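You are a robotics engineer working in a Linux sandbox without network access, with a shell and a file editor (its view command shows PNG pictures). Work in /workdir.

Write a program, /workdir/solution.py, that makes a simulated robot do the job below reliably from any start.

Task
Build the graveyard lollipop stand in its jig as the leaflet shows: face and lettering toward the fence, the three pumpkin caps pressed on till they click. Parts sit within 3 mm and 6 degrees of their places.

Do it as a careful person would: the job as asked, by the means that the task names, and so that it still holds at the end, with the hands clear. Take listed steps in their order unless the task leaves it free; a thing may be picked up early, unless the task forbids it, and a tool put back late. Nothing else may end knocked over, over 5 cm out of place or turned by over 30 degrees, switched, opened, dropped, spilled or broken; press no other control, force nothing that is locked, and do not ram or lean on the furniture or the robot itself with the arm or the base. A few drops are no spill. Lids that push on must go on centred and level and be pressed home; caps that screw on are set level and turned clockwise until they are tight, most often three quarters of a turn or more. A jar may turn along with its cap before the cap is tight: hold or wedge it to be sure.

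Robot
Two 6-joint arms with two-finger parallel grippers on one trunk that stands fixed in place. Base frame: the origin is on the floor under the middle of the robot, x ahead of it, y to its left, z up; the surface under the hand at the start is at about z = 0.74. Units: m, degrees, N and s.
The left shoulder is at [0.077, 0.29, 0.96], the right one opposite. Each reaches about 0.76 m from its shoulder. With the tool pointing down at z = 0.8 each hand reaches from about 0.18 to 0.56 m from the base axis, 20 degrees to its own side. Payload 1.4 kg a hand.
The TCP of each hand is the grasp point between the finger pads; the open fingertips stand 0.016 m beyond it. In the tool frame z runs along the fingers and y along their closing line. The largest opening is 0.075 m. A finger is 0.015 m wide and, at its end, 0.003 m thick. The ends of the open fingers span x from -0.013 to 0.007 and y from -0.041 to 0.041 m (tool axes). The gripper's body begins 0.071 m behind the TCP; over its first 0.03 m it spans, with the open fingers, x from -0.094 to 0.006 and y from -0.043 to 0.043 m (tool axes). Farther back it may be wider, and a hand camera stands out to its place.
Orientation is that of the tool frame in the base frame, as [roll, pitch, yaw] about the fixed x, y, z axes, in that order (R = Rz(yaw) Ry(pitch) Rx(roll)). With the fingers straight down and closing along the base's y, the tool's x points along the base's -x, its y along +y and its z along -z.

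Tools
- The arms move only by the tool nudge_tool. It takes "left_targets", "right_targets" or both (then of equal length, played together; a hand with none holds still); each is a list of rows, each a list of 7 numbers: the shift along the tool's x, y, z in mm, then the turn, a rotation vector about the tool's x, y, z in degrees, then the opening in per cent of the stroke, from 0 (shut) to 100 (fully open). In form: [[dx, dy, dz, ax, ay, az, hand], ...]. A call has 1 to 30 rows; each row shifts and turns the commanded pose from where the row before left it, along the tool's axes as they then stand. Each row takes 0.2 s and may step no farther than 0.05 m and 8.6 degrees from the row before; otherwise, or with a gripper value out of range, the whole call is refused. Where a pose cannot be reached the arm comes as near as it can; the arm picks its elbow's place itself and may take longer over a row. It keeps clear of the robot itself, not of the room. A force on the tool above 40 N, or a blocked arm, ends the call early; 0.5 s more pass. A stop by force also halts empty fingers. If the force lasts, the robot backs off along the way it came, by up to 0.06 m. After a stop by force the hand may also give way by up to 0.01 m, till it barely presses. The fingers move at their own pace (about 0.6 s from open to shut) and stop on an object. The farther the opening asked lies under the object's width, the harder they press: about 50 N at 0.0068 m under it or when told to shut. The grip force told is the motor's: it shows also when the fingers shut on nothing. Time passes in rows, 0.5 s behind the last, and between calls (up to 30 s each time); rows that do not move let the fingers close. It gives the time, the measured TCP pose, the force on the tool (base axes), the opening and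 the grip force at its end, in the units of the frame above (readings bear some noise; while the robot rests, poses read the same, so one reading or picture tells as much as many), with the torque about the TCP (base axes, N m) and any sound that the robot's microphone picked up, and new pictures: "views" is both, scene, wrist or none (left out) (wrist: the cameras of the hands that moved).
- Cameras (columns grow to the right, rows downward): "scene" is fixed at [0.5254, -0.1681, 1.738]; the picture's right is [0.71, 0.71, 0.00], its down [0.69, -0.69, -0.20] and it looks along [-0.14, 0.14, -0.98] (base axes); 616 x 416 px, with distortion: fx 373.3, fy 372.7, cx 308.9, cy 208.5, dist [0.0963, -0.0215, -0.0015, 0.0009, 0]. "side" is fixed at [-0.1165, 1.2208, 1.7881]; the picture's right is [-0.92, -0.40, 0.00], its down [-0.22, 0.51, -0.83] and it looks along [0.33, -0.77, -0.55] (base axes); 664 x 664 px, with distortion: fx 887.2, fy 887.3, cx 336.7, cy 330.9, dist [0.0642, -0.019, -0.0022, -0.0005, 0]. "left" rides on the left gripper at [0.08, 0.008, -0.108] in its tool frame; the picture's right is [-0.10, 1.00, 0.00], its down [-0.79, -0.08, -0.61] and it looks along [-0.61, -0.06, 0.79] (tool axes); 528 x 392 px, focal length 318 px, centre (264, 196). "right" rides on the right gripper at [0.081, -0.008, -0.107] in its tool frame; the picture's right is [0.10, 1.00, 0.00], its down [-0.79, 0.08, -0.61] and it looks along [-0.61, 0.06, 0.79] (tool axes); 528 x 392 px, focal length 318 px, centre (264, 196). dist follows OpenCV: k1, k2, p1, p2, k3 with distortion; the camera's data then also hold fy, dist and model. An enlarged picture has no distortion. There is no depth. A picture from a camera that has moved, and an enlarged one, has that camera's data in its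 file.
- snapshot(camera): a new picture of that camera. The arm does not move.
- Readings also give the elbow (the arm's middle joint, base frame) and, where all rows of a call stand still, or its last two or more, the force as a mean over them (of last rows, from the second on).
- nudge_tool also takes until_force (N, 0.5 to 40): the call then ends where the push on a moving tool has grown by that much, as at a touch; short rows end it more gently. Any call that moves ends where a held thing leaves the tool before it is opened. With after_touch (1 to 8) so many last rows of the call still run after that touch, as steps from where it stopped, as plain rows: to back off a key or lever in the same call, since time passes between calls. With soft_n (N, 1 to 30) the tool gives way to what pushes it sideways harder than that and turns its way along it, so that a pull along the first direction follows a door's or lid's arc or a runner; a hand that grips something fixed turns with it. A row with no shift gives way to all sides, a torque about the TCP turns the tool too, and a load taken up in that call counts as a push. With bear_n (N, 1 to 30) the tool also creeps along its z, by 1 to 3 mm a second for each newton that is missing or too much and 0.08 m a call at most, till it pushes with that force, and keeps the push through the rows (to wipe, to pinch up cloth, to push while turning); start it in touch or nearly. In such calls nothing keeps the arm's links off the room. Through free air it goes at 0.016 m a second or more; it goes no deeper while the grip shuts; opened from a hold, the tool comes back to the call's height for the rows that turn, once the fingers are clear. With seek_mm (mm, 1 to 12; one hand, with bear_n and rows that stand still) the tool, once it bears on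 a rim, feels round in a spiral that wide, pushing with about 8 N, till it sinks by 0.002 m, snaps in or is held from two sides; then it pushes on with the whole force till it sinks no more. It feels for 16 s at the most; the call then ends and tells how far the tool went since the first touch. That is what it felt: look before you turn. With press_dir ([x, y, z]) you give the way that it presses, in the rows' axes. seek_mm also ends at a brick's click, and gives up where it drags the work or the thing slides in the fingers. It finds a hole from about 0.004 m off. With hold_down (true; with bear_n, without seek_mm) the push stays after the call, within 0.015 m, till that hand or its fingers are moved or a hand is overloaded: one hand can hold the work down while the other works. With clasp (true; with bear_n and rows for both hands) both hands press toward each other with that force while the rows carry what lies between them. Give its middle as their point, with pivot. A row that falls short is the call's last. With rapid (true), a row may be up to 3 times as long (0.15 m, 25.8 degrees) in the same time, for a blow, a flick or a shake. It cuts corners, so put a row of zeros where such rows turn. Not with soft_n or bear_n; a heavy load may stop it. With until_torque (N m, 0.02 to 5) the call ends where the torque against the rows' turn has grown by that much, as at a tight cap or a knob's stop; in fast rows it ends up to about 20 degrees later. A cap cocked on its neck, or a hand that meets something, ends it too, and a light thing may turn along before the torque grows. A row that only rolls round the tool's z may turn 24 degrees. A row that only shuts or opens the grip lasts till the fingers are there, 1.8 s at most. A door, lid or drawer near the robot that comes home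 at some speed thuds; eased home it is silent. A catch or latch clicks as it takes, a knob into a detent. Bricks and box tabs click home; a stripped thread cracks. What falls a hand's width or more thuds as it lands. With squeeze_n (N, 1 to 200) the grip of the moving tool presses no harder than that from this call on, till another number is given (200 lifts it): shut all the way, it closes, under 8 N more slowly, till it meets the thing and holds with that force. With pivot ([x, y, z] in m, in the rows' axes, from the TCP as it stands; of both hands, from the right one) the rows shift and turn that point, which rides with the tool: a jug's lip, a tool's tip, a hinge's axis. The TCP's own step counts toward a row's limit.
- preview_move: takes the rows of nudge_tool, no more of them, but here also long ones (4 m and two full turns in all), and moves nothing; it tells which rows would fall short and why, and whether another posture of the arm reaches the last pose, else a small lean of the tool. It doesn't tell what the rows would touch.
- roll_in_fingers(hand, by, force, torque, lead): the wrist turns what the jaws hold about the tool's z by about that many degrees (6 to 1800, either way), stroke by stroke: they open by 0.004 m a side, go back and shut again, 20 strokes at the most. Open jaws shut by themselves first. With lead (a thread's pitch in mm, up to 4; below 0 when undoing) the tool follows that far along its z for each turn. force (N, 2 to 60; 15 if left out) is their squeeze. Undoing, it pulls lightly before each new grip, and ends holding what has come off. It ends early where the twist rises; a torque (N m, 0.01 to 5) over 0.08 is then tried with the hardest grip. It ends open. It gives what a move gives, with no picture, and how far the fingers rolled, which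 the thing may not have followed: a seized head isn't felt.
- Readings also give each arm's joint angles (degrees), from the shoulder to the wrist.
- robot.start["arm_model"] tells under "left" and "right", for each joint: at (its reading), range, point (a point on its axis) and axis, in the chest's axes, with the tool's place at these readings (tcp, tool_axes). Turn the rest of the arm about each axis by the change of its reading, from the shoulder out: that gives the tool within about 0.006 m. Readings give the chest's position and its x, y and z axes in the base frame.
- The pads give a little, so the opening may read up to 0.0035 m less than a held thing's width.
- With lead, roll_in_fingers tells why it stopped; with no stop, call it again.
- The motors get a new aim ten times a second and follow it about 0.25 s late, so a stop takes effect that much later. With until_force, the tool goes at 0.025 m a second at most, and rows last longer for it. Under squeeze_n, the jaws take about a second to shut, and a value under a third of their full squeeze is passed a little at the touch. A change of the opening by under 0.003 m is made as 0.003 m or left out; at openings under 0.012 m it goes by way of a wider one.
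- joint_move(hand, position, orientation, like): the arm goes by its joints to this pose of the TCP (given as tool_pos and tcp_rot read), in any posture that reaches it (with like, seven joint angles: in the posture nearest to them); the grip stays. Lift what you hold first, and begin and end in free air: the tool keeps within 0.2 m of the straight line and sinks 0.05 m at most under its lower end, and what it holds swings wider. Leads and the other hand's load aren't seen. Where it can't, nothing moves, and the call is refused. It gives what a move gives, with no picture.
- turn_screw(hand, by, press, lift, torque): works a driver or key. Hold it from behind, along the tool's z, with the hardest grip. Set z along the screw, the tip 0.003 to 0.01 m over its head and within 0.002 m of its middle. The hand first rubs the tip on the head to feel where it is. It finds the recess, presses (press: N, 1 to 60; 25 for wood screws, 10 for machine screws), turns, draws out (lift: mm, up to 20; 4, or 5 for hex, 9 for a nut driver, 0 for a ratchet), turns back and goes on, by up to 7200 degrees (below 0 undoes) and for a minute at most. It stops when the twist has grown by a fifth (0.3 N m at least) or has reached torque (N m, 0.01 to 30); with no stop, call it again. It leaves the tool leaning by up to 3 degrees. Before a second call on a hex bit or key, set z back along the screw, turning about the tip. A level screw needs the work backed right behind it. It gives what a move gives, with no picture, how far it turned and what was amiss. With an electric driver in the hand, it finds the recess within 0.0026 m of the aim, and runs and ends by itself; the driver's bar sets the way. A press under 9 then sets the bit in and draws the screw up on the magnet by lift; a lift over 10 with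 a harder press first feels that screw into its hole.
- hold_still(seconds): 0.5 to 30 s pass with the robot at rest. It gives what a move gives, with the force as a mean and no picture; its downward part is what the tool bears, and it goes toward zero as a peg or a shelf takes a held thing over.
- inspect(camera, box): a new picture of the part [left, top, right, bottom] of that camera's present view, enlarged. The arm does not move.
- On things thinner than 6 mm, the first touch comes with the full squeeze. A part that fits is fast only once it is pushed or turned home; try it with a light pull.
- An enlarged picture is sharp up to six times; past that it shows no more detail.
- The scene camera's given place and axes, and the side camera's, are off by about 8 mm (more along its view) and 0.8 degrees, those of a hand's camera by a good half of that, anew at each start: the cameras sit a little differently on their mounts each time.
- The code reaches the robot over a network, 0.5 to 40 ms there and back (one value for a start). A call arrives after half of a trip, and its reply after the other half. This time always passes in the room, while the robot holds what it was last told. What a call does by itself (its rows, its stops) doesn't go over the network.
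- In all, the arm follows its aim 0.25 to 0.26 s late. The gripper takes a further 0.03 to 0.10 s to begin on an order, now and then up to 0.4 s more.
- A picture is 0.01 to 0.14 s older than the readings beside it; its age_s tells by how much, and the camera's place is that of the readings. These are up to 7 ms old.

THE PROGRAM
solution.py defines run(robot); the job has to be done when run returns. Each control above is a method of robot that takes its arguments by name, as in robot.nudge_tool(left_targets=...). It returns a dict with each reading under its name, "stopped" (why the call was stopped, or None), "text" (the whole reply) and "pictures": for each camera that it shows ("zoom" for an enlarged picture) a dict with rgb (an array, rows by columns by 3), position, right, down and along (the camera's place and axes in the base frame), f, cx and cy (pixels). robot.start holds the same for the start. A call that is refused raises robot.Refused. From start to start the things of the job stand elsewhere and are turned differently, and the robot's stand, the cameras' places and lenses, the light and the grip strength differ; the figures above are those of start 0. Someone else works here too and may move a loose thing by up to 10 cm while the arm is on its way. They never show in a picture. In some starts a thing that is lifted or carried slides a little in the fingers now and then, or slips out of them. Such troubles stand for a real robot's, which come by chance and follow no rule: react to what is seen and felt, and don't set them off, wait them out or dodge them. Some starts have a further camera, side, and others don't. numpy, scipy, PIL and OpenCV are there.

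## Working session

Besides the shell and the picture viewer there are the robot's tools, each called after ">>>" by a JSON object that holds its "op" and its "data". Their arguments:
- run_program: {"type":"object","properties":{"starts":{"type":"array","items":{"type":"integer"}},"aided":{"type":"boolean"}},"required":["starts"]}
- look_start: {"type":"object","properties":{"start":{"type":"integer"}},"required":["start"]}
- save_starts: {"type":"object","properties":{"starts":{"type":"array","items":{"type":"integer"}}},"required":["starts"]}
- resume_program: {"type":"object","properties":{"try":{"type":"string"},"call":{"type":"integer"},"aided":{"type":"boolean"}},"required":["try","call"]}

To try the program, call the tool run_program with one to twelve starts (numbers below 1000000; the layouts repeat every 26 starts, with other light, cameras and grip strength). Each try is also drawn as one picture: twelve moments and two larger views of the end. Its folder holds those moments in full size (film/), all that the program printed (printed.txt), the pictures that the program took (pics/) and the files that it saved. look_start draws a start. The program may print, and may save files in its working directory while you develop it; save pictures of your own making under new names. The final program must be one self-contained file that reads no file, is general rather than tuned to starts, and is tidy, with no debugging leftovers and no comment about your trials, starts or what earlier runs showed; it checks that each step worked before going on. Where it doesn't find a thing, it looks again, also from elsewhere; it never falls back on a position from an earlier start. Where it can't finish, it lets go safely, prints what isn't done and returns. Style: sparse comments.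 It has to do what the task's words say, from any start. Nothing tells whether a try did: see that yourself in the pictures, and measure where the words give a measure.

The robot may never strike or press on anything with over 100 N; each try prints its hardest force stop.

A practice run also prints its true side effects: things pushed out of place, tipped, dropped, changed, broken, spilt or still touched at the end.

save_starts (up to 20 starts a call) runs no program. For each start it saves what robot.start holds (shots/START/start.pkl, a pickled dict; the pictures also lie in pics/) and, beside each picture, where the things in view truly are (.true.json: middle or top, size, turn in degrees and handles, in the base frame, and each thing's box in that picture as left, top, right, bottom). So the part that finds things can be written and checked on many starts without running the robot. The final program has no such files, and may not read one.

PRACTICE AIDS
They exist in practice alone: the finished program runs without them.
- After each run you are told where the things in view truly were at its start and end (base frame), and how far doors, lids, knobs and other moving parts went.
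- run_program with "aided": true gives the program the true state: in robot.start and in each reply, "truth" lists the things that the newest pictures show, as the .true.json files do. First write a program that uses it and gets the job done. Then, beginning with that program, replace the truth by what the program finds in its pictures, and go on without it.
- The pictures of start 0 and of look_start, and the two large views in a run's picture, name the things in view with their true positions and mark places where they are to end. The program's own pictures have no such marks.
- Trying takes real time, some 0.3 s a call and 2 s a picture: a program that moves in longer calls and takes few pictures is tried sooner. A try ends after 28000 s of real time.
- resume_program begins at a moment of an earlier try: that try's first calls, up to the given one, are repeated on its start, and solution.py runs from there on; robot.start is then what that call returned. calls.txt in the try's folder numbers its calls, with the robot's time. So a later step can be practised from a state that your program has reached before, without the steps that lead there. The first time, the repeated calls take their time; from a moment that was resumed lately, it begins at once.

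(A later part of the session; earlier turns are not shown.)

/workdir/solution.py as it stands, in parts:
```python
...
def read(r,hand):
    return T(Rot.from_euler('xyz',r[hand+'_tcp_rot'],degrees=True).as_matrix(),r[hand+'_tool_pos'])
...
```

View /tmp/m0.png

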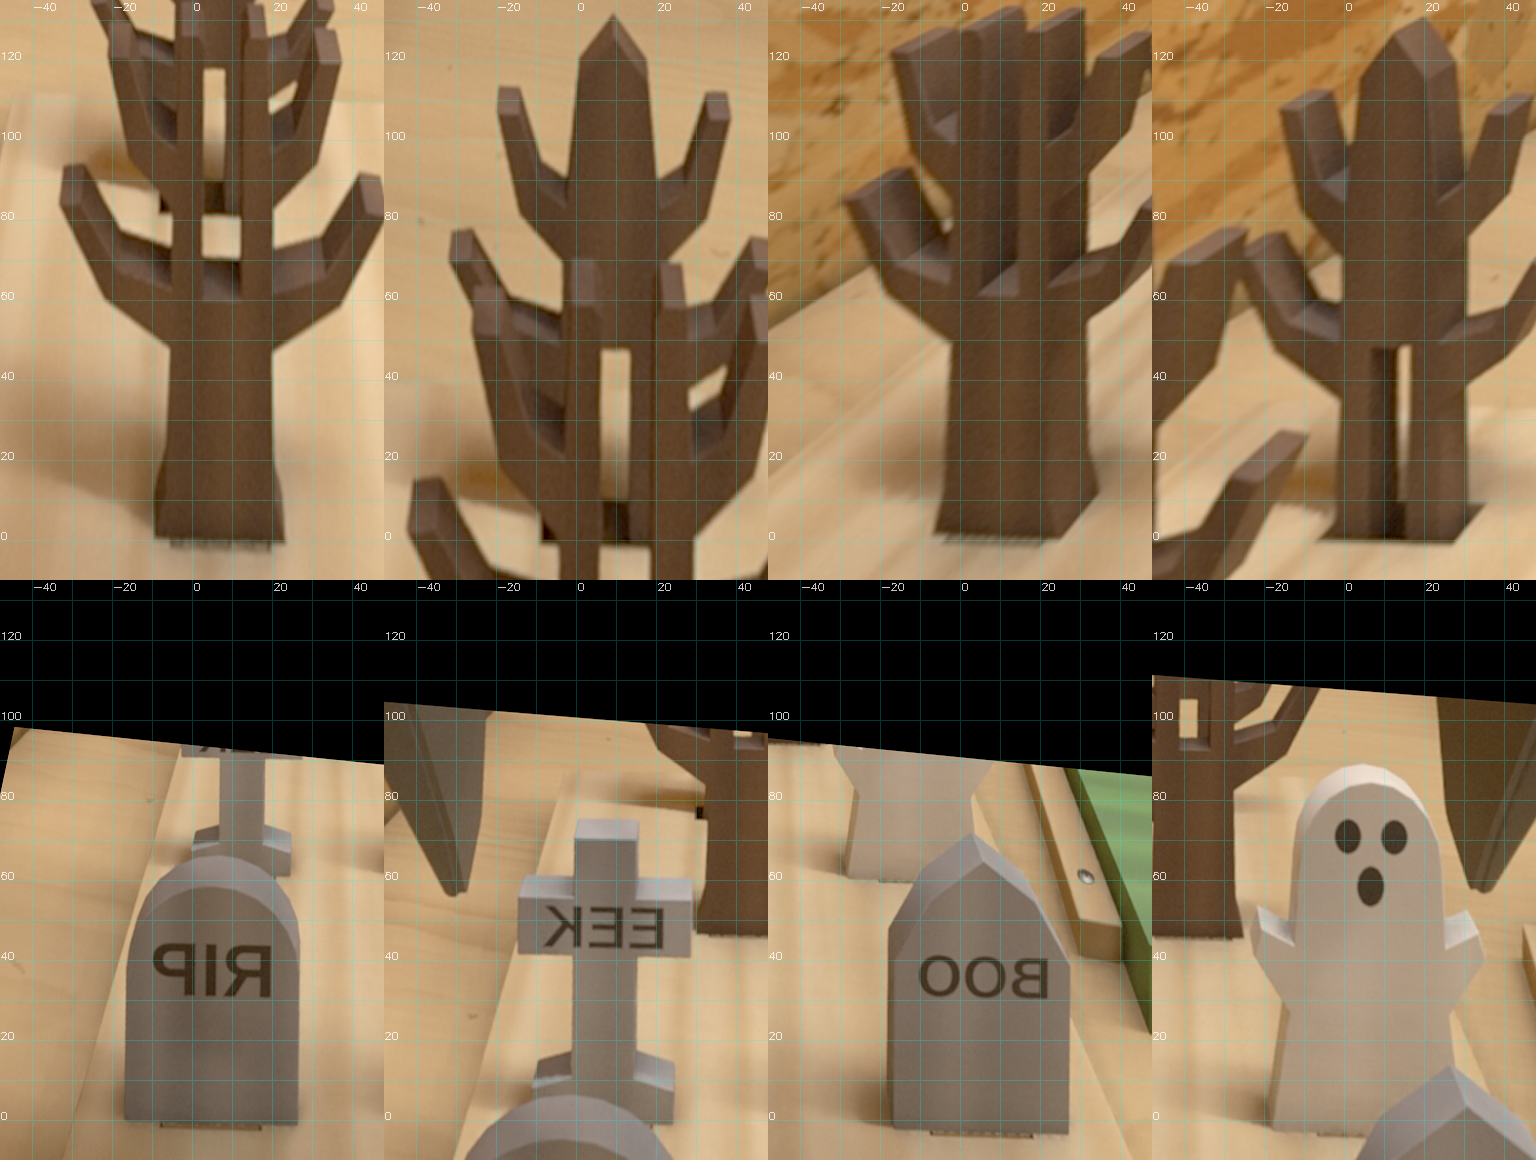

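```bash
mkdir -p /workdir/src; cd /workdir/src
cat > 10_geom.py <<'E'
"""Builds the graveyard lollipop stand.

The base in its jig serves to calibrate the arms and cameras. Each part is
found by fitting its shape to picture edges, picked with a planned grip (passed
between the hands where it has to be turned over), lined up over its place with
both hand cameras, and pushed home.
"""
import itertools

import cv2
import numpy as np
from scipy.optimize import least_squares
from scipy.spatial import ConvexHull, cKDTree
from scipy.spatial.transform import Rotation

MM, DEG = 1e-3, np.pi / 180
UP = np.array([0.0, 0.0, 1.0])
TABLE_Z = 0.740
BASE_Z = 0.766
RNG = np.random.default_rng(0)
norm = np.linalg.norm


class Trouble(Exception):
    """A step did not work out."""


# ---------------------------------------------------------------- geometry

def frame(R=None, p=(0, 0, 0)):
    R = np.eye(3) if R is None else np.asarray(R)
    p = np.asarray(p, float)
    M = np.zeros(np.broadcast_shapes(R.shape[:-2], p.shape[:-1]) + (4, 4))
    M[..., :3, :3], M[..., :3, 3], M[..., 3, 3] = R, p, 1
    return M


def shift(x=0.0, y=0.0, z=0.0):
    return frame(None, np.stack(np.broadcast_arrays(x, y, z), -1))


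def spin(axis, degrees):
    a = np.asarray(degrees, float) * DEG
    i, j = (axis + 1) % 3, (axis + 2) % 3
    M = np.zeros(a.shape + (4, 4))
    M[..., axis, axis] = M[..., 3, 3] = 1
    M[..., i, i] = M[..., j, j] = np.cos(a)
    M[..., j, i] = np.sin(a)
    M[..., i, j] = -np.sin(a)
    return M


def rx(degrees):
    return spin(0, degrees)


def ry(degrees):
    return spin(1, degrees)


def rz(degrees):
    return spin(2, degrees)


def inv(M):
    R = np.swapaxes(M[..., :3, :3], -1, -2)
    return frame(R, -(R @ M[..., :3, 3:])[..., 0])


def apply(M, X):
    X = np.asarray(X, float)
    if X.ndim == 1:
        return M[..., :3, :3] @ X + M[..., :3, 3]
    return X @ np.swapaxes(M[..., :3, :3], -1, -2) + M[..., None, :3, 3]


def unit(v):
    return v / np.maximum(norm(v, axis=-1, keepdims=True), 1e-12)


def motion(x):
    """Rigid motion for a shift and a rotation vector."""
    return frame(Rotation.from_rotvec(x[..., 3:]).as_matrix(), x[..., :3])


def twist(M):
    return np.concatenate([M[..., :3, 3], Rotation.from_matrix(M[..., :3, :3]).as_rotvec()], -1)


def angle(u, v):
    return np.arccos(np.clip((unit(u) * unit(v)).sum(-1), -1, 1)) / DEG


def heading(M):
    return np.arctan2(M[1, 0], M[0, 0]) / DEG


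def swing(u, v):
    """The smallest rotation that takes direction u to v."""
    return motion(np.r_[0, 0, 0, unit(np.cross(u, v)) * angle(u, v) * DEG])


def between(A, B, n):
    """n poses on the straight way from A to B, the last being B."""
    return A @ motion(np.arange(1, n + 1)[:, None] / n * twist(inv(A) @ B))


def adjoint(M):
    R = M[:3, :3]
    return np.block([[R, np.cross(M[:3, 3], R.T).T], [np.zeros((3, 3)), R]])


def grid(*axes):
    return [a.ravel() for a in np.meshgrid(*axes, indexing='ij')]


class Guess:
    """An uncertain pose: about @ motion(root @ z) @ inv(about) @ pose, z being unit noise."""

    def __init__(self, pose, mm=0.0, degrees=0.0, about=None):
        self.pose = pose
        self.about = frame(None, pose[:3, 3]) if about is None else about
        self.root = np.diag(np.r_[np.broadcast_to(mm, 3) * MM, np.broadcast_to(degrees, 3) * DEG])

    def at(self, z):
        return self.about @ motion(z @ self.root.T) @ inv(self.about) @ self.pose

    def gain(self):
        return adjoint(self.about) @ self.root

    def narrowed(self, z, cov):
        new = Guess(self.at(z), about=self.about)
        new.root = self.root @ np.linalg.cholesky(cov + 1e-12 * np.eye(6))
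        return new

    def spread(self, point):
        """Largest standard deviation of a point that rides on the pose."""
        A = self.gain()
        return norm(A[:3] + np.cross(A[3:].T, point).T, 2)


# -------------------------------------------------------------- kinematics

SIDE = {'left': -1, 'right': 1}
Q_LOW = np.array([-148.0, -88, 2, -88, 2, -118])
Q_HIGH = np.array([173.0, 118, 175, 88, 178, 118])
SHOULDER, UPPER, FORE, CRANK, WRIST, REACH, ASIDE = 0.02, 0.264, 0.245, 0.06, 0.074, 0.1665, 0.044
STRAIGHT = np.arctan2(CRANK, FORE) / DEG
LENS = {'left': shift(0.0797, 0.008, -0.1073) @ rz(95.7) @ rx(-37.86),
        'right': shift(0.0795, -0.0077, -0.1076) @ rz(84.5) @ rx(-37.86)}


def mount(hand):
    return np.array([0.06, -0.3 * SIDE[hand], 0.96])


def links(hand, q):
    """Frames of upper arm, forearm, wrist and tool."""
    s = SIDE[hand]
    q = np.moveaxis(np.asarray(q, float), -1, 0)
    upper = frame(None, mount(hand)) @ rz(s * q[0]) @ shift(SHOULDER) @ ry(q[1])
    fore = upper @ shift(z=UPPER) @ ry(q[2])
    wrist = fore @ shift(-CRANK, 0, FORE) @ ry(q[3])
    tool = wrist @ shift(z=WRIST) @ rx(s * (q[4] - 90)) @ rz(s * q[5]) @ shift(ASIDE, 0, REACH)
    return upper, fore, wrist, tool


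def forward(hand, q):
    return links(hand, q)[3]


def inverse(hand, M):
    """Joint angles for tool poses; NaN where the arm is too short."""
    s = SIDE[hand]
    w = apply(M, [-ASIDE, 0, -REACH]) - mount(hand)
    turn = np.arctan2(w[..., 1], w[..., 0]) / DEG
    R = rz(-turn) @ M
    lean = np.arcsin(np.clip(-R[..., 1, 2], -1, 1)) / DEG
    pitch = np.arctan2(R[..., 0, 2], R[..., 2, 2]) / DEG % 360
    R = rx(-lean) @ ry(-pitch) @ R
    roll = np.arctan2(R[..., 1, 0], R[..., 0, 0]) / DEG
    u = np.hypot(w[..., 0], w[..., 1]) - SHOULDER - WRIST * np.sin(pitch * DEG)
    v = w[..., 2] - WRIST * np.cos(pitch * DEG)
    fore = np.hypot(FORE, CRANK)
    k = (u * u + v * v - UPPER ** 2 - fore ** 2) / (2 * UPPER * fore)
    bend = np.arccos(np.where(np.abs(k) <= 1, k, np.nan))
    lift = (np.arctan2(u, v) - np.arctan2(fore * np.sin(bend), UPPER + fore * np.cos(bend))) / DEG
    elbow = bend / DEG + STRAIGHT
    return np.stack([s * turn, lift, elbow, pitch - lift - elbow, 90 + s * lean, s * roll], -1)


def gravity(q):
    """Rough load on each joint, N m."""
    wrist = 1.5 * np.sin(q[..., 1:4].sum(-1) * DEG)
    elbow = wrist + 5.1 * np.sin((q[..., 1] + q[..., 2] - STRAIGHT) * DEG)
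    shoulder = elbow + 8.5 * np.sin(q[..., 1] * DEG)
    zero = np.zeros_like(wrist)
    return np.stack([zero, shoulder, elbow, wrist, zero, zero], -1)


def tool_pose(yaw, tilt, roll=0.0):
    """Fingers down, then leant by tilt toward the heading yaw."""
    return rz(yaw) @ ry(180 - np.asarray(tilt, float)) @ rz(roll)


E
cat > 20_shapes.py <<'E'
# ------------------------------------------------------------------ shapes

class Shape:
    """Convex pieces (material, corners in mm) and outlines of dark marks on their faces."""

    def __init__(self, pieces, marks=()):
        self.materials = np.array([material for material, _ in pieces])
        self.corners = [np.asarray(corners, float) * MM for _, corners in pieces]
        planes, edges, self.starts = [], [], []
        for k, corners in enumerate(self.corners):
            hull = ConvexHull(corners)
            self.starts.append(len(planes))
            planes += list(np.unique(hull.equations.round(7), axis=0))
            for i, around in enumerate(hull.neighbors):
                for corner, j in enumerate(around):
                    n1, n2 = hull.equations[[i, j], :3]
                    if i < j and n1 @ n2 < 0.9999:
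                        a, b = corners[np.delete(hull.simplices[i], corner)]
                        edges.append(np.r_[a, b, n1, n2, k])
        self.planes, self.edges = np.array(planes), np.array(edges)
        self.marks = np.array([np.r_[a * MM, b * MM, face] for loop, face in marks
                               for a, b in zip(loop, np.roll(loop, -1, 0))]).reshape(-1, 9)
        every = np.vstack(self.corners)
        self.low, self.high = every.min(0), every.max(0)
        self.middle = (self.low + self.high) / 2
        self.radius = norm(every - self.middle, axis=1).max()

    def cast(self, origin, rays):
        """Depth (in ray lengths, inf for a miss), piece and surface normal of the first hits."""
        along = rays @ self.planes[:, :3].T
        t = -(self.planes[:, :3] @ origin + self.planes[:, 3]) / np.where(along == 0, 1e-12, along)
        entering = np.where(along < 0, t, -np.inf)
        enter = np.maximum.reduceat(entering, self.starts, axis=1)
        leave = np.minimum.reduceat(np.where(along >= 0, t, np.inf), self.starts, axis=1)
        enter = np.where((enter < leave) & (enter > 0), enter, np.inf)
        depth = enter.min(1)
        return depth, enter.argmin(1), self.planes[(entering == depth[:, None]).argmax(1), :3]


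def block(x, y, z):
    return list(itertools.product(x, y, z))


def plate(outline):
    return [(x, y, z) for x in (-4.5, 4.5) for y, z in outline]


def both_sides(outline):
    return [plate(outline), plate([(-y, z) for y, z in outline])]


def mirrored(outline):
    return plate(list(outline) + [(-y, z) for y, z in outline])


def arch(radius, z, n):
    return [(radius * np.cos(a), z + radius * np.sin(a)) for a in np.linspace(0, np.pi, n + 1)]


def lathe(profile, n=24):
    a = np.arange(n) * 2 * np.pi / n
    grow = 1 + (np.pi / n) ** 2 / 3
    return [(grow * r * np.cos(t), grow * r * np.sin(t), z) for r, z in profile for t in a]


def ring(x, y, z, radius, n=20):
    return np.array(lathe([(radius, z)], n)) + (x, y, 0), UP


def slot(x, y):
    return np.array([(x + a * 4.9, y + b * 12.4, 0) for a, b in ((1, 1), (-1, 1), (-1, -1), (1, -1))]), UP


def eye(y, z, wide, high):
    a = np.arange(14) * 2 * np.pi / 14
    return np.stack([np.full(14, -4.5), y - wide * np.cos(a), z + high * np.sin(a)], 1), np.array([-1.0, 0, 0])


def made_of(material, pieces):
    return [(material, corners) for corners in pieces]


# Places on the base: x away from the fence, y to the left, mm from its middle.
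SLOTS = {'pegged': (20, -90), 'ghost': (50, -18), 'round': (-2, 98), 'cross': (-2, 40), 'pointed': (-2, -18)}
STICK_HOLES = {'yellow': (50, 112), 'purple': (50, 74), 'red': (50, 36)}
POST_HOLES = [(-52, -105), (-52, 0), (-52, 105)]

TAB = [('wood', mirrored([(12, -15), (12, 0)]))]
BRANCHES = (both_sides([(13, 48), (29.5, 60), (26, 68), (12, 64)])
            + both_sides([(29.5, 60), (42, 83), (36, 85), (26, 68)])
            + both_sides([(12, 83), (25, 95), (21, 102), (11, 97)])
            + both_sides([(25, 95), (30, 119), (24, 120), (21, 102)]))


def lollipop(colour):
    ball = [(4, 77), (10, 81), (13, 87), (13, 93), (10, 99), (4, 103)]
    return Shape([('stick', lathe([(2, 0), (2, 69)], 16)), (colour, lathe([(6, 68), (2.8, 77)], 16)),
                  (colour, lathe(ball, 16))])


SHAPES = {
    'base': Shape([('green', block((-70, 70), (-130, 130), (-26, 0)))],
                  [slot(*p) for p in SLOTS.values()] + [ring(*p, 0, 2.4, 12) for p in STICK_HOLES.values()]
                  + [ring(*p, 0, 5.2) for p in POST_HOLES]),
    'pegged': Shape(TAB + made_of('bark', [mirrored([(16, 0), (14, 18)]), mirrored([(14, 18), (12.6, 60)])]
                                  + both_sides([(5, 60), (12.6, 60), (11, 128), (6, 128), (5, 120)]) + BRANCHES)),
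    'forked': Shape(made_of('bark', both_sides([(6, 0), (16, 0), (13, 48), (12.5, 64), (5, 64), (5, 8)])
                            + [mirrored([(12.5, 64), (10.5, 100), (8, 132), (0, 142)])] + BRANCHES)),
    'ghost': Shape(TAB + made_of('white', [mirrored([(23, 0), (20, 30)]),
                                           plate([(20, 30), (-20, 30)] + arch(18, 70, 10))]
                                 + both_sides([(20, 30), (29, 43), (25, 49), (19, 46)])),
                   [eye(-6, 74, 3.2, 4.4), eye(6, 74, 3.2, 4.4), eye(0, 62, 3.4, 5)]),
    'round': Shape(TAB + made_of('stone', [plate([(22, 0), (-22, 0)] + arch(22, 38, 10))])),
    'cross': Shape(TAB + made_of('stone', [mirrored([(18, 0), (18, 10)]), mirrored([(8, 10), (8, 72)]),
                                           mirrored([(22, 42), (22, 56)])])),
    'pointed': Shape(TAB + made_of('stone', [mirrored([(22, 0), (22, 42), (13, 57), (0, 68)])])),
    'yellow': lollipop('yellow'), 'purple': lollipop('purple'), 'red': lollipop('red'),
    'post': Shape([('wood', lathe([(4.8, -14), (4.8, 0)])), ('black', lathe([(7.5, 0), (7.5, 22)])),
                   ('wood', lathe([(4, 22), (4, 41), (3, 42)]))]),
    'rail': Shape([('black', block((-10, 10), (-122, 122), (0, 9)))], [ring(0, y, 9, 4.8) for _, y in POST_HOLES]),
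    'cap': Shape([('orange', lathe([(9, 0), (12, 4), (12, 12), (8, 17)], 16)),
                  ('green', lathe([(2.5, 17), (2.2, 23)], 12))]),
}

# The finger on the tool's +y side, shut.
FINGER = Shape(made_of('black', [
    [(-5, 0, 16), (6, 0, 16), (-4, 3, 16), (6, 3, 16), (-33, 0, -13), (6, 0, -13), (-30, 9.5, -13), (6, 9.5, -13)],
    [(-33, 0, -13), (6, 0, -13), (-30, 9.5, -13), (6, 9.5, -13), (-60, 1, -40), (6, 1, -40), (-60, 19, -40), (6, 19, -40)],
    [(-60, 1, -40), (6, 1, -40), (-60, 19, -40), (6, 19, -40)] + block((-94, 6), (2, 27), (-68, -53))]))
PALM = Shape(made_of('black', [block((-94, 6), (-43, 43), (-87, -63)), block((-94, -16), (-28, 28), (-200, -87)),
                               block((-16, 100), (-18, 18), (-134, -116))]))


E
cat > 30_vision.py <<'E'
# ------------------------------------------------------------------ vision

# Per material: log(r/g), log(b/g), their tolerances, and the range of log brightness.
COLOURS = {
    'green': (-0.42, -0.68, 0.14, 0.25, 3.2, 5.3),
    'bark': (0.40, -0.28, 0.22, 0.25, 2.3, 4.3),
    'white': (0.15, -0.18, 0.12, 0.17, 4.2, 6.0),
    'stone': (0.14, -0.10, 0.12, 0.17, 3.6, 5.2),
    'stick': (0.15, -0.18, 0.12, 0.17, 4.4, 6.0),
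    'wood': (0.36, -0.58, 0.14, 0.22, 3.8, 5.5),
    'black': (0.12, -0.10, 0.14, 0.20, 0.0, 4.2),
    'orange': (0.90, -0.85, 0.20, 0.35, 3.6, 5.2),
    'yellow': (0.42, -1.60, 0.18, 0.50, 3.5, 5.5),
    'purple': (0.90, 1.00, 0.50, 0.50, 2.5, 5.0),
    'red': (1.90, -0.05, 0.55, 0.35, 3.0, 5.2),
}
BASE_RGB = np.array([62.0, 97.0, 46.0])


def likeness(logs, material):
    red, blue, red_tol, blue_tol, dark, bright = COLOURS[material]
    r, g, b = logs[..., 0], logs[..., 1], logs[..., 2]
    level = (r + g + b) / 3
    off = (np.maximum(dark - level, 0) + np.maximum(level - bright, 0)) / 0.15
    return np.exp(-0.5 * (((r - g - red) / red_tol) ** 2 + ((b - g - blue) / blue_tol) ** 2 + off ** 2))


def sample(image, uv):
    uv = (uv - 0.5).astype(np.float32)
    return cv2.remap(image, uv[..., 0], uv[..., 1], cv2.INTER_LINEAR, borderMode=cv2.BORDER_REPLICATE)


class Eye:
    """A camera at one moment; all its pictures share the pose."""

    def __init__(self, guess, balance=1.0):
        self.guess, self.balance = guess, balance

    @property
    def pose(self):
        return self.guess.pose


class View:
    def __init__(self, picture, eye):
        self.eye, self.f = eye, picture['f']
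        self.centre = np.array([picture['cx'], picture['cy']])
        self.size = np.array(picture['rgb'].shape[1::-1])
        self.raw = picture['rgb']
        self.rgb = cv2.GaussianBlur((self.raw * eye.balance).astype(np.float32), (0, 0), 0.8)
        self.logs = np.log(self.rgb + 8)
        self.maps = {}

    def pixels(self, local):
        return self.centre + self.f * local[..., :2] / np.maximum(local[..., 2:], 1e-3)

    def project(self, X):
        return self.pixels(apply(inv(self.eye.pose), X))

    def ground(self, uv, z):
        """Where the rays through these pixels meet the level z."""
        ray = np.concatenate([(uv - self.centre) / self.f, np.ones(np.shape(uv)[:-1] + (1,))], -1)
        ray = ray @ self.eye.pose[:3, :3].T
        return self.eye.pose[:3, 3] + ray * (z - self.eye.pose[2, 3]) / ray[..., 2:]

    def shows(self, uv, margin=3):
        return ((uv > margin) & (uv < self.size - margin)).all(-1)

    def colour(self, material, blur=0):
        if (material, blur) not in self.maps:
            self.maps[material, blur] = (cv2.GaussianBlur(self.colour(material), (0, 0), blur) if blur
                                         else likeness(self.logs, material))
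        return self.maps[material, blur]

    def contrast(self, blur):
        """Edge strength in eight directions, widened by blur."""
        if blur not in self.maps:
            if blur:
                width = np.ones((2 * int(blur / 2) + 1,) * 2, np.uint8)
                layers = [cv2.GaussianBlur(cv2.dilate(m, width), (0, 0), 0.7 * blur) for m in self.contrast(0)]
            else:
                smooth = cv2.GaussianBlur(np.log(self.rgb + 20), (0, 0), 1.0)
                gx, gy = (cv2.Sobel(smooth, cv2.CV_32F, i, 1 - i) / 8 for i in (1, 0))
                xx, xy, yy = (gx * gx).sum(2), (gx * gy).sum(2), (gy * gy).sum(2)
                power = xx + yy + 1e-9
                layers = []
                for a in np.arange(8) * np.pi / 8:
                    share = (xx * np.cos(a) ** 2 + xy * np.sin(2 * a) + yy * np.sin(a) ** 2) / power
                    layers.append((share ** 6 * power / (power + 0.06 ** 2)).astype(np.float32))
            self.maps[blur] = np.array(layers)
        return self.maps[blur]


def hidden(origin, X, blockers):
    """Which of the points X lie behind one of the (shape, pose) blockers."""
    out = np.zeros(len(X), bool)
    length = norm(X - origin, axis=1)
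    rays = unit(X - origin)
    for shape, pose in blockers:
        to = apply(pose, shape.middle) - origin
        near = ~out & (norm(np.cross(rays, to), axis=1) < shape.radius) & (norm(to) - shape.radius < length)
        if near.any():
            depth = shape.cast(apply(inv(pose), origin), rays[near] @ pose[:3, :3])[0]
            out[near] = depth < length[near] - 1.5 * MM
    return out


RIM, FOLD, MARK = range(3)


class Outline:
    """Points along the edges that a shape shows in a view, with normals that point outward."""

    def __init__(self, shape, pose, view, blockers=(), count=350, margin=-3):
        local = inv(view.eye.pose) @ pose
        origin = inv(local)[:3, 3]
        E, marks = shape.edges, shape.marks
        front1, front2 = (((origin - E[:, :3]) * E[:, k:k + 3]).sum(1) > 0 for k in (6, 9))
        E = E[(front1 != front2) | (front1 & ((E[:, 6:9] * E[:, 9:12]).sum(1) < 0.5))]
        marks = marks[(unit(origin - marks[:, :3]) * marks[:, 6:]).sum(1) > 0.15]
        a, b = np.vstack([E[:, :3], marks[:, :3]]), np.vstack([E[:, 3:6], marks[:, 3:6]])
        away = np.vstack([E[:, 6:9] + E[:, 9:12], np.cross(marks[:, 3:6] - marks[:, :3], marks[:, 6:])])
        piece = np.r_[E[:, 12], np.full(len(marks), -1)].astype(int)

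        ua, ub = view.pixels(apply(local, a)), view.pixels(apply(local, b))
        length = np.minimum(norm(ub - ua, axis=1), 3000)
        ends = np.cumsum(length)
        spots = np.arange(1.0, ends[-1], 2.0)
        k = np.searchsorted(ends, spots)
        X = b[k] + (a[k] - b[k]) * ((ends[k] - spots) / length[k])[:, None]
        Y = apply(local, X)
        keep = np.flatnonzero(view.shows(view.pixels(Y), -margin) & (Y[:, 2] > 0.03))
        keep = keep[::max(1, len(keep) // (2 * count))]
        k, X, Y = k[keep], X[keep], Y[keep]
        side = unit(np.cross(X - origin, b[k] - a[k]))
        side *= np.where((side * away[k]).sum(1) < 0, -1, 1)[:, None]
        pixel = Y[:, 2:] / view.f

        mark = piece[k] < 0
        inner, inner_piece, inner_normal = shape.cast(origin, X - 0.02 * MM * side - origin)
        outer, outer_piece, outer_normal = shape.cast(origin, X + 0.3 * pixel * side - origin)
        seen = np.isfinite(inner) & (inner > 1 - 0.5 * MM / Y[:, 2])
        material = shape.materials[np.where(mark, inner_piece, piece[k])]
        rim = ~np.isfinite(outer) | (shape.materials[outer_piece] != material)
        fold = (inner_normal * outer_normal).sum(1) < 0.6
        keep = np.flatnonzero(seen & (mark | rim | fold))
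        keep = keep[~hidden(view.eye.pose[:3, 3], apply(pose, X[keep]), blockers)]
        self.X, self.material = X[keep], material[keep]
        self.kind = np.where(mark, MARK, np.where(rim, RIM, FOLD))[keep]
        self.uv = view.pixels(Y[keep])
        self.normal = unit((side[keep] @ local[:3, :3].T)[:, :2])
        self.view = view

    def __len__(self):
        return len(self.X)

    def score(self, poses, blur):
        """How well the picture agrees with the outline at each pose, summed over its points."""
        view = self.view
        pick = np.flatnonzero(self.kind != FOLD)
        pick = pick[::max(1, len(pick) // 90)]
        local = (inv(view.eye.pose) @ poses).astype(np.float32)
        uv = view.pixels(self.X[pick].astype(np.float32) @ local[:, :3, :3].transpose(0, 2, 1) + local[:, None, :3, 3])
        shown = view.shows(uv, 1)
        n = self.normal[pick]
        turn = np.round(np.arctan2(n[:, 1], n[:, 0]) * 8 / np.pi).astype(int) % 8
        ij = np.clip(uv, 0, view.size - 1).astype(int)
        total = view.contrast(blur)[turn, ij[..., 1], ij[..., 0]]
        inward = -n * np.where(self.kind[pick] == MARK, -1, 1)[:, None] * (1.5 + blur)
        for material in set(self.material[pick]):
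            of = self.material[pick] == material
            colour = view.colour(material, 0.6 * blur)
            total[:, of] += 0.7 * sample(colour, uv[:, of] + inward[of]) - 0.5 * sample(colour, uv[:, of] - inward[of])
        return np.where(shown, total, 0.35).mean(1) * len(self)

    def match(self, reach):
        """Offset along each normal to the likeliest edge within reach (pixels), and its strength."""
        view, gap = self.view, 8
        steps = np.arange(-2 * np.ceil(reach.max()) - gap, 2 * np.ceil(reach.max()) + gap + 1) / 2
        uv = self.uv[:, None] + steps[:, None] * self.normal[:, None]
        rgb = sample(view.rgb, uv)
        mid, inside, outside = slice(gap, -gap), slice(gap - 5, -gap - 5), slice(gap + 5, 5 - gap)
        rise = rgb[:, gap + 2:2 - gap] - rgb[:, gap - 2:-gap - 2]
        slope = norm(rise, axis=2)
        level = norm(rise / (rgb[:, mid] + 20), axis=2)
        strength = level ** 2 / (level ** 2 + 0.13 ** 2)
        for material in set(self.material):
            of = self.material == material
            like = likeness(np.log(rgb[of] + 8), material)
            kind = self.kind[of, None]
            dark = np.where(rise[of, :, 1] > 0, 1.0, 0.6 if material == 'black' else 0.0)
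            strength[of] *= np.where(kind == MARK, dark * (0.25 + 0.75 * like[:, outside]),
                                     np.where(kind == RIM, (0.4 + 0.6 * like[:, inside]) * (1 - 0.4 * like[:, outside]),
                                              0.6 * (0.3 + 0.7 * np.minimum(like[:, inside], like[:, outside]))))
        peak = np.zeros(slope.shape, bool)
        peak[:, 1:-1] = (slope[:, 1:-1] >= slope[:, :-2]) & (slope[:, 1:-1] > slope[:, 2:])
        strength *= peak & view.shows(uv[:, mid], 2) & (np.abs(steps[mid]) <= reach[:, None])
        j = np.clip((strength * np.exp(-(steps[mid] / reach[:, None]) ** 2)).argmax(1), 1, slope.shape[1] - 2)
        i = np.arange(len(j))
        bend = np.minimum(slope[i, j - 1] - 2 * slope[i, j] + slope[i, j + 1], -1e-6)
        return steps[mid][j] + np.clip(0.25 * (slope[i, j - 1] - slope[i, j + 1]) / bend, -0.5, 0.5), strength[i, j]

    def jacobian(self, pose):
        """Change of each point's place along its normal with a small motion of the shape."""
        X = apply(pose, self.X)
        eye = self.view.eye.pose
        Y = apply(inv(eye), X)
        g = np.c_[self.normal, -(self.normal * Y[:, :2]).sum(1) / Y[:, 2]] * self.view.f / Y[:, 2:] @ eye[:3, :3].T
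        return np.c_[g, np.cross(X, g)]


def search(shape, guess, views, blockers=(), particles=1500):
    """Coarse match by annealed sampling; returns the best z of the guess."""
    outlines = [Outline(shape, guess.pose, view, blockers, 150, 60) for view in views]
    outlines = [o for o in outlines if (o.kind != FOLD).sum() > 5]
    if not outlines:
        return np.zeros(6)
    J = np.vstack([o.jacobian(guess.pose) for o in outlines]) @ guess.gain()
    seen = J.T @ J / len(J)
    reach = np.sqrt(np.trace(seen))
    blurs = [b for b in (12, 6, 3) if b < 0.8 * reach] + [1.5]
    count = sum(map(len, outlines))
    z = 1.3 * RNG.standard_normal((particles, 6))
    z[0] = 0
    for blur in np.repeat(blurs, 2):
        poses = guess.at(z)
        score = sum(o.score(poses, blur) for o in outlines) / count - 0.004 * (z * z).sum(1)
        best = z[np.argsort(-score)[:max(6, len(z) // 25)]]
        jitter = np.linalg.cholesky(np.linalg.inv(seen / (0.4 * blur) ** 2 + 6 * np.eye(6)))
        z = np.vstack([best, np.repeat(best, 16, 0) + RNG.standard_normal((16 * len(best), 6)) @ jitter.T])
    return z[0]


class Fit:
    """Pose of a shape from picture edges; the poses of the eyes give way as far as they are uncertain."""

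    def __init__(self, shape, guess, views, blockers=(), start=None):
        eyes = list({id(view.eye): view.eye for view in views}.values())
        priors = [eye.guess for eye in eyes]
        z = np.zeros((1 + len(eyes), 6))
        z[0] = search(shape, guess, views, blockers) if start is None else start
        cov = np.eye(z.size)
        self.support, self.points = 0.0, 0
        for reach in (7.0, 5.0, 3.5, 2.5, 2.0):
            pose = guess.at(z[0])
            rows, offsets, strengths, kinds = [], [], [], []
            for view in views:
                k = eyes.index(view.eye)
                view.eye.guess = Guess(priors[k].at(z[k + 1]))
                outline = Outline(shape, pose, view, blockers)
                view.eye.guess, moved = priors[k], view.eye.guess
                if len(outline):
                    offset, strength = outline.match(np.full(len(outline), reach))
                    view.eye.guess = moved
                    J = outline.jacobian(pose)
                    view.eye.guess = priors[k]
                    A = np.zeros((len(J), z.size))
                    A[:, :6], A[:, 6 * k + 6:6 * k + 12] = J @ guess.gain(), -J @ priors[k].gain()
                    rows.append(A), offsets.append(offset), strengths.append(strength), kinds.append(outline.kind)
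            if not rows:
                break
            A, offset, strength, kind = map(np.concatenate, (rows, offsets, strengths, kinds))
            step = np.zeros(z.size)
            for scale in np.geomspace(reach / 2, max(0.6, reach / 5), 6):
                weight = strength / (1 + ((offset - A @ step) / scale) ** 2) ** 2 / (1 + scale) ** 2
                cov = np.linalg.inv(A.T @ (A * weight[:, None]) + np.eye(z.size))
                step = cov @ (A.T @ (weight * offset) - z.ravel())
            z += step.reshape(z.shape)
            agree = (np.abs(offset - A @ step) < 1.3) * np.minimum(strength / 0.3, 1)
            self.points = (kind != FOLD).sum()
            self.support = agree[kind != FOLD].sum() / max(self.points, 1)
        self.z = z[0]
        self.guess = guess.narrowed(z[0], cov[:6, :6])
        self.pose = self.guess.pose


def sight_base(eye, base, views, blockers=()):
    """Corrects the eye's pose by the base's edges and holes. Returns the fit, or None if it is poor."""
    prior = eye.guess
    stand_in = Guess(base, about=prior.about)
    stand_in.root = prior.root
    eye.guess = Guess(prior.pose)
    fit = Fit(SHAPES['base'], stand_in, views, blockers)
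    if fit.support < 0.5 or fit.points < 30:
        eye.guess = prior
        return None
    eye.guess = Guess(base @ inv(fit.pose) @ prior.pose, about=prior.about)
    eye.guess.root = fit.guess.root
    return fit


E
cat > ../dev/lib.py <<'E'
import glob as _g, pickle, json, sys, time
for _f in sorted(_g.glob('/workdir/src/[0-9]*.py')): exec(compile(open(_f).read(),_f,'exec'))
def campose(p): return frame(Rotation.from_matrix(np.array([p['right'],p['down'],p['along']]).T).as_matrix(),p['position'])
def loadpic(path):
    p=json.load(open(path+'.json')); p['rgb']=cv2.imread(path+'.png')[:,:,::-1].copy(); return p
def draw(view,items,blockers=(),sc=1):
    im=np.ascontiguousarray((255*(view.raw[:,:,::-1]/255)**0.7).astype(np.uint8))
    if sc!=1: im=cv2.resize(im,None,fx=sc,fy=sc,interpolation=cv2.INTER_CUBIC)
    for shape,pose in items:
        o=Outline(shape,pose,view,[b for b in blockers if b[1] is not pose],200)
        for uv,k in zip(o.uv,o.kind): cv2.circle(im,(int((uv[0]*sc-.5)*16),int((uv[1]*sc-.5)*16)),10,[(255,255,0),(255,0,255),(0,255,255)][k],-1,cv2.LINE_AA,4)
    return im
def sheet(I,n,path='/tmp/m0.png',maxw=1600):
    H=max(i.shape[0] for i in I); W=max(i.shape[1] for i in I)
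    I=[cv2.copyMakeBorder(i,0,H-i.shape[0],0,W-i.shape[1],cv2.BORDER_CONSTANT) for i in I]
    while len(I)%n: I.append(I[0]*0)
    M=np.vstack([np.hstack(I[k:k+n]) for k in range(0,len(I),n)])
    if M.shape[1]>maxw: M=cv2.resize(M,None,fx=maxw/M.shape[1],fy=maxw/M.shape[1],interpolation=cv2.INTER_AREA)
    cv2.imwrite(path,M)
np.set_printoptions(precision=3,suppress=True,linewidth=200)
E
cd ../dev; cat > t1.py <<'E'
from lib import *
L=pickle.load(open('../runs/006_start0/log.pkl','rb'))[1:]
ref={l['r']['clock']:l['Cp'] for l in pickle.load(open('/tmp/L1.pkl','rb'))[0]}
base=shift(0.49,-0.02,BASE_Z); I=[]
for l in L[::3]:
    C=campose(l['pic']); e=Eye(Guess(C,14,2.5)); v=View(l['pic'],e); t=time.time()
    tool=C@inv(LENS[l['hand']]); B=[(FINGER,tool@shift(y=0.0375)),(FINGER,tool@shift(y=-0.0375)@np.diag([1,-1,1,1.]))]
    f=sight_base(e,base,[v],B)
    d=twist(inv(ref[l['r']['clock']])@inv(base)@e.pose) if l['r']['clock'] in ref else np.zeros(6)
    print(l['hand'],f and (round(f.support,2),f.points),d[:3]*1000,d[3:]/DEG,round(time.time()-t,2),round(e.guess.spread(base[:3,3])*1000,2))
    I.append(draw(v,[(SHAPES['base'],base)],B))
sheet(I[::4],3)
E
python3 t1.py
```

```text
left (np.float64(0.7), np.int64(557)) [-6.201  6.145 -8.071] [ 0.947  0.713 -0.084] 0.14 1.0
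left (np.float64(0.85), np.int64(559)) [-0.905  1.114 -0.426] [0.172 0.156 0.017] 0.12 0.78
left (np.float64(0.81), np.int64(658)) [ 0.171 -0.282  0.118] [-0.048 -0.012 -0.012] 0.13 0.63
left (np.float64(0.82), np.int64(575)) [-0.882  1.245 -0.223] [ 0.202  0.14  -0.009] 0.12 0.74
left (np.float64(0.81), np.int64(652)) [0.075 0.056 0.006] [ 0.006  0.029 -0.022] 0.12 0.48
left (np.float64(0.69), np.int64(639)) [-2.271 -9.093 -6.713] [-1.494  0.653 -0.24 ] 0.12 0.77
left (np.float64(0.83), np.int64(539)) [-0.547  0.766 -0.092] [ 0.121  0.111 -0.001] 0.12 0.81
left (np.float64(0.83), np.int64(701)) [-0.254  0.254 -0.088] [ 0.048  0.072 -0.006] 0.12 0.4
left (np.float64(0.79), np.int64(654)) [-0.197  0.169 -0.031] [0.05  0.052 0.004] 0.13 0.41
left (np.float64(0.81), np.int64(678)) [0.089 0.027 0.022] [ 0.008  0.023 -0.03 ] 0.13 0.42
right (np.float64(0.9), np.int64(596)) [-0.754  1.022 -0.291] [0.193 0.118 0.15 ] 0.12 0.72
right (np.float64(0.84), np.int64(406)) [-2.912  2.4   -6.653] [0.112 0.431 0.508] 0.12 1.26
right (np.float64(0.88), np.int64(609)) [-0.196  0.091 -0.086] [ 0.013  0.069 -0.023] 0.13 0.48
right (np.float64(0.91), np.int64(541)) [-1.825  0.755  0.061] [0.136 0.293 0.139] 0.12 0.48
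right (np.float64(0.68), np.int64(486)) [ -4.996   6.523 -13.351] [0.47  0.947 0.87 ] 0.11 1.19
right (np.float64(0.74), np.int64(597)) [ 1.556  2.891 -3.604] [ 0.444 -0.049 -0.308] 0.12 0.68
right (np.float64(0.96), np.int64(476)) [-2.255 -0.332 -1.366] [-0.085  0.343  0.173] 0.11 0.97
right (np.float64(0.97), np.int64(537)) [-0.201  2.096 -0.077] [ 0.336  0.011 -0.097] 0.12 0.69
right (np.float64(0.85), np.int64(565)) [-1.124  0.535 -0.109] [0.076 0.196 0.032] 0.12 0.62
right (np.float64(0.82), np.int64(592)) [-0.99  -0.222 -0.172] [-0.054  0.19   0.011] 0.12 0.5
```

View /tmp/m0.png

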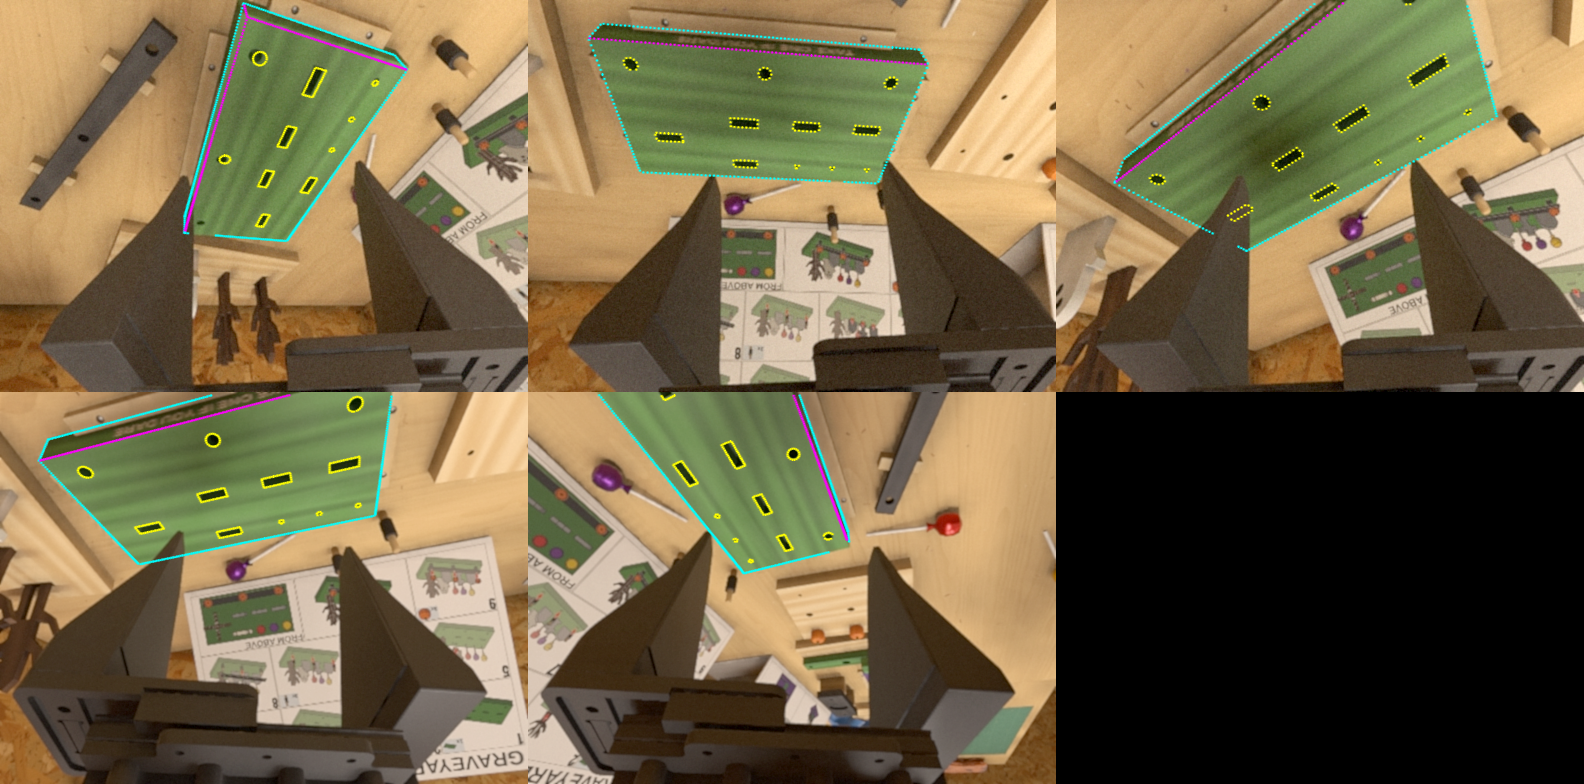

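```bash
cd /workdir/src; python3 - <<'E'
import re
s=open('20_shapes.py').read()
s=s.replace('''    def __init__(self, pieces, marks=()):
''','''    def __init__(self, pieces, marks=(), floor=-np.inf):
''')
s=s.replace('''        self.planes, self.edges = np.array(planes), np.array(edges)
''','''        self.planes = np.array(planes)
        self.edges = np.array([e for e in edges if min(e[2], e[5]) > floor * MM])
''')
s=s.replace("[ring(*p, 0, 5.2) for p in POST_HOLES]),","[ring(*p, 0, 5.2) for p in POST_HOLES], floor=-1),")
open('20_shapes.py','w').write(s)
s=open('30_vision.py').read()
s=s.replace('''        pick = np.flatnonzero(self.kind != FOLD)
        pick = pick[::max(1, len(pick) // 90)]
''','''        pick = np.arange(0, len(self), max(1, len(self) // 100))
''')
s=s.replace('''            of = self.material[pick] == material
            colour = view.colour(material, 0.6 * blur)
            total[:, of] += 0.7 * sample(colour, uv[:, of] + inward[of]) - 0.5 * sample(colour, uv[:, of] - inward[of])
        return np.where(shown, total, 0.35).mean(1) * len(self)
''','''            of = self.material[pick] == material
            colour = view.colour(material, 0.6 * blur)
            total[:, of] += 0.7 * sample(colour, uv[:, of] + inward[of])
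            total[:, of] -= 0.5 * sample(colour, uv[:, of] - inward[of]) * (self.kind[pick][of] != FOLD)
        return np.average(np.where(shown, total, 0.35), 1, np.where(self.kind[pick] == FOLD, 0.5, 1)) * len(self)
''')
i=s.index('def search(')
s=s[:i]+'''def search(shape, guess, views, blockers=(), particles=1500):
    """Coarse match by annealed sampling; returns the best z of the guess."""
    outlines = [Outline(shape, guess.pose, view, blockers, 150, 60) for view in views]
    outlines = [o for o in outlines if len(o) > 5]
    if not outlines:
        return np.zeros(6)
    J = np.vstack([o.jacobian(guess.pose) for o in outlines]) @ guess.gain()
    seen = J.T @ J / len(J)
    blurs = [b for b in (12, 6, 3) if b < 0.8 * np.sqrt(np.trace(seen))] + [1.5]
    count = sum(map(len, outlines))
    z = 1.3 * RNG.standard_normal((particles, 6))
    z[0] = 0
    for blur in np.repeat(blurs, 3):
        poses = guess.at(z)
        score = sum(o.score(poses, blur) for o in outlines) / count - 0.004 * (z * z).sum(1)
        best = z[np.argsort(-score)[:particles // 40]]
        jitter = np.linalg.cholesky(np.linalg.inv(seen / (0.5 * blur) ** 2 + 6 * np.eye(6)))
        steps = RNG.standard_normal((20 * len(best), 6)) @ jitter.T * RNG.uniform(0.3, 1.2, (20 * len(best), 1))
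        z = np.vstack([best, np.repeat(best, 20, 0) + steps])
    return z[0]


class Fit:
    """Pose of a shape from picture edges; the poses of the eyes give way as far as they are uncertain."""

    def __init__(self, shape, guess, views, blockers=(), start=None):
        eyes = list(dict.fromkeys(view.eye for view in views))
        z = np.zeros((1 + len(eyes), 6))
        z[0] = search(shape, guess, views, blockers) if start is None else start
        cov = np.eye(z.size)
        self.support, self.points = 0.0, 0
        for reach in (7.0, 6.0, 5.0, 3.5, 2.5, 2.0):
            found = []
            for view in views:
                k = 1 + eyes.index(view.eye)
                pose = view.eye.pose @ inv(view.eye.guess.at(z[k])) @ guess.at(z[0])
                outline = Outline(shape, pose, view, blockers)
                if len(outline):
                    J = outline.jacobian(pose)
                    A = np.zeros((len(J), z.size))
                    A[:, :6], A[:, 6 * k:6 * k + 6] = J @ guess.gain(), -J @ view.eye.guess.gain()
                    found.append((A, *outline.match(reach), outline.kind != FOLD))
            if not found:
                self.support, self.points = 0.0, 0
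                break
            A, offset, strength, firm = map(np.concatenate, zip(*found))
            step = np.zeros(z.size)
            for scale in np.geomspace(reach / 2, max(0.6, reach / 5), 6):
                weight = strength / (1 + ((offset - A @ step) / scale) ** 2) ** 2 / (1 + scale) ** 2
                cov = np.linalg.inv(A.T @ (A * weight[:, None]) + np.eye(z.size))
                step = cov @ (A.T @ (weight * offset) - z.ravel())
            z += step.reshape(z.shape)
            agree = (np.abs(offset - A @ step) < 1.3) * np.minimum(strength / 0.3, 1)
            self.points = int(firm.sum())
            self.support = float(agree[firm].sum() / max(self.points, 1))
        self.z = z[0]
        self.guess = guess.narrowed(z[0], cov[:6, :6])
        self.pose = self.guess.pose


def sight(eye, shape, pose, views, blockers=(), least=0.55):
    """Corrects the eye's pose by a shape of known pose. Returns the fit, or None if it is poor."""
    prior = eye.guess
    stand_in = Guess(pose, about=prior.about)
    stand_in.root = prior.root
    eye.guess = Guess(prior.pose)
    fit = Fit(shape, stand_in, views, blockers)
    if fit.support < least or fit.points < 30:
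        eye.guess = prior
        return None
    eye.guess = Guess(pose @ inv(fit.pose) @ prior.pose, about=prior.about)
    eye.guess.root = fit.guess.root
    return fit


'''
s=s.replace("np.arange(-2 * np.ceil(reach.max()) - gap, 2 * np.ceil(reach.max()) + gap + 1) / 2","np.arange(-2 * np.ceil(reach) - gap, 2 * np.ceil(reach) + gap + 1) / 2")
s=s.replace("<= reach[:, None])","<= reach)").replace("(steps[mid] / reach[:, None])","(steps[mid] / reach)")
open('30_vision.py','w').write(s)
E
cd ../dev; sed -i 's/sight_base(e,base,\[v\],B)/sight(e,SHAPES["base"],base,[v],B)/' t1.py; python3 t1.py
```

```text
left (0.96, 374) [0.062 0.775 0.032] [ 0.115 -0.001 -0.104] 0.23 1.07
left (0.98, 403) [-0.609  0.513 -0.159] [ 0.082  0.128 -0.012] 0.17 0.89
left (0.98, 469) [-0.186 -0.065 -0.038] [-0.009  0.054 -0.013] 0.19 0.71
left (0.99, 457) [-0.716  1.115 -0.105] [ 0.185  0.124 -0.023] 0.19 0.75
left (0.99, 477) [ 0.072 -0.089  0.022] [-0.018  0.026 -0.019] 0.19 0.53
left (0.98, 468) [ 0.501 -0.247  0.132] [-0.031 -0.038 -0.065] 0.19 0.55
left (0.98, 387) [-0.988  0.971 -0.113] [0.154 0.178 0.02 ] 0.17 0.85
left (0.98, 539) [-0.066  0.057  0.028] [ 0.012  0.046 -0.02 ] 0.17 0.44
left (0.98, 500) [-0.196  0.111 -0.018] [0.039 0.055 0.006] 0.19 0.42
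left (0.99, 500) [ 0.393 -0.184  0.068] [-0.028 -0.029 -0.036] 0.19 0.43
right (0.99, 469) [-0.764  0.784 -0.205] [0.148 0.119 0.132] 0.19 0.77
right (0.91, 332) [-0.763 -0.49  -0.908] [-0.142  0.157  0.006] 0.18 1.43
right (0.99, 507) [-0.199  0.16  -0.043] [ 0.023  0.062 -0.002] 0.19 0.5
right (0.91, 502) [-1.928  0.712  0.011] [0.127 0.313 0.14 ] 0.19 0.54
right (0.91, 349) [-2.472 -0.606  0.591] [-0.083  0.369  0.077] 0.17 1.25
right (0.97, 406) [ 0.034 -0.592  0.115] [-0.092  0.028  0.028] 0.19 0.87
right (0.94, 370) [-2.21  -1.794 -0.907] [-0.288  0.344  0.045] 0.18 1.41
right (0.95, 424) [-0.03   1.392  0.137] [ 0.229  0.014 -0.085] 0.18 0.71
right (0.97, 449) [-1.003  0.478 -0.083] [0.068 0.171 0.039] 0.18 0.65
right (0.96, 462) [-1.26  -0.448 -0.219] [-0.089  0.228  0.013] 0.18 0.58
```

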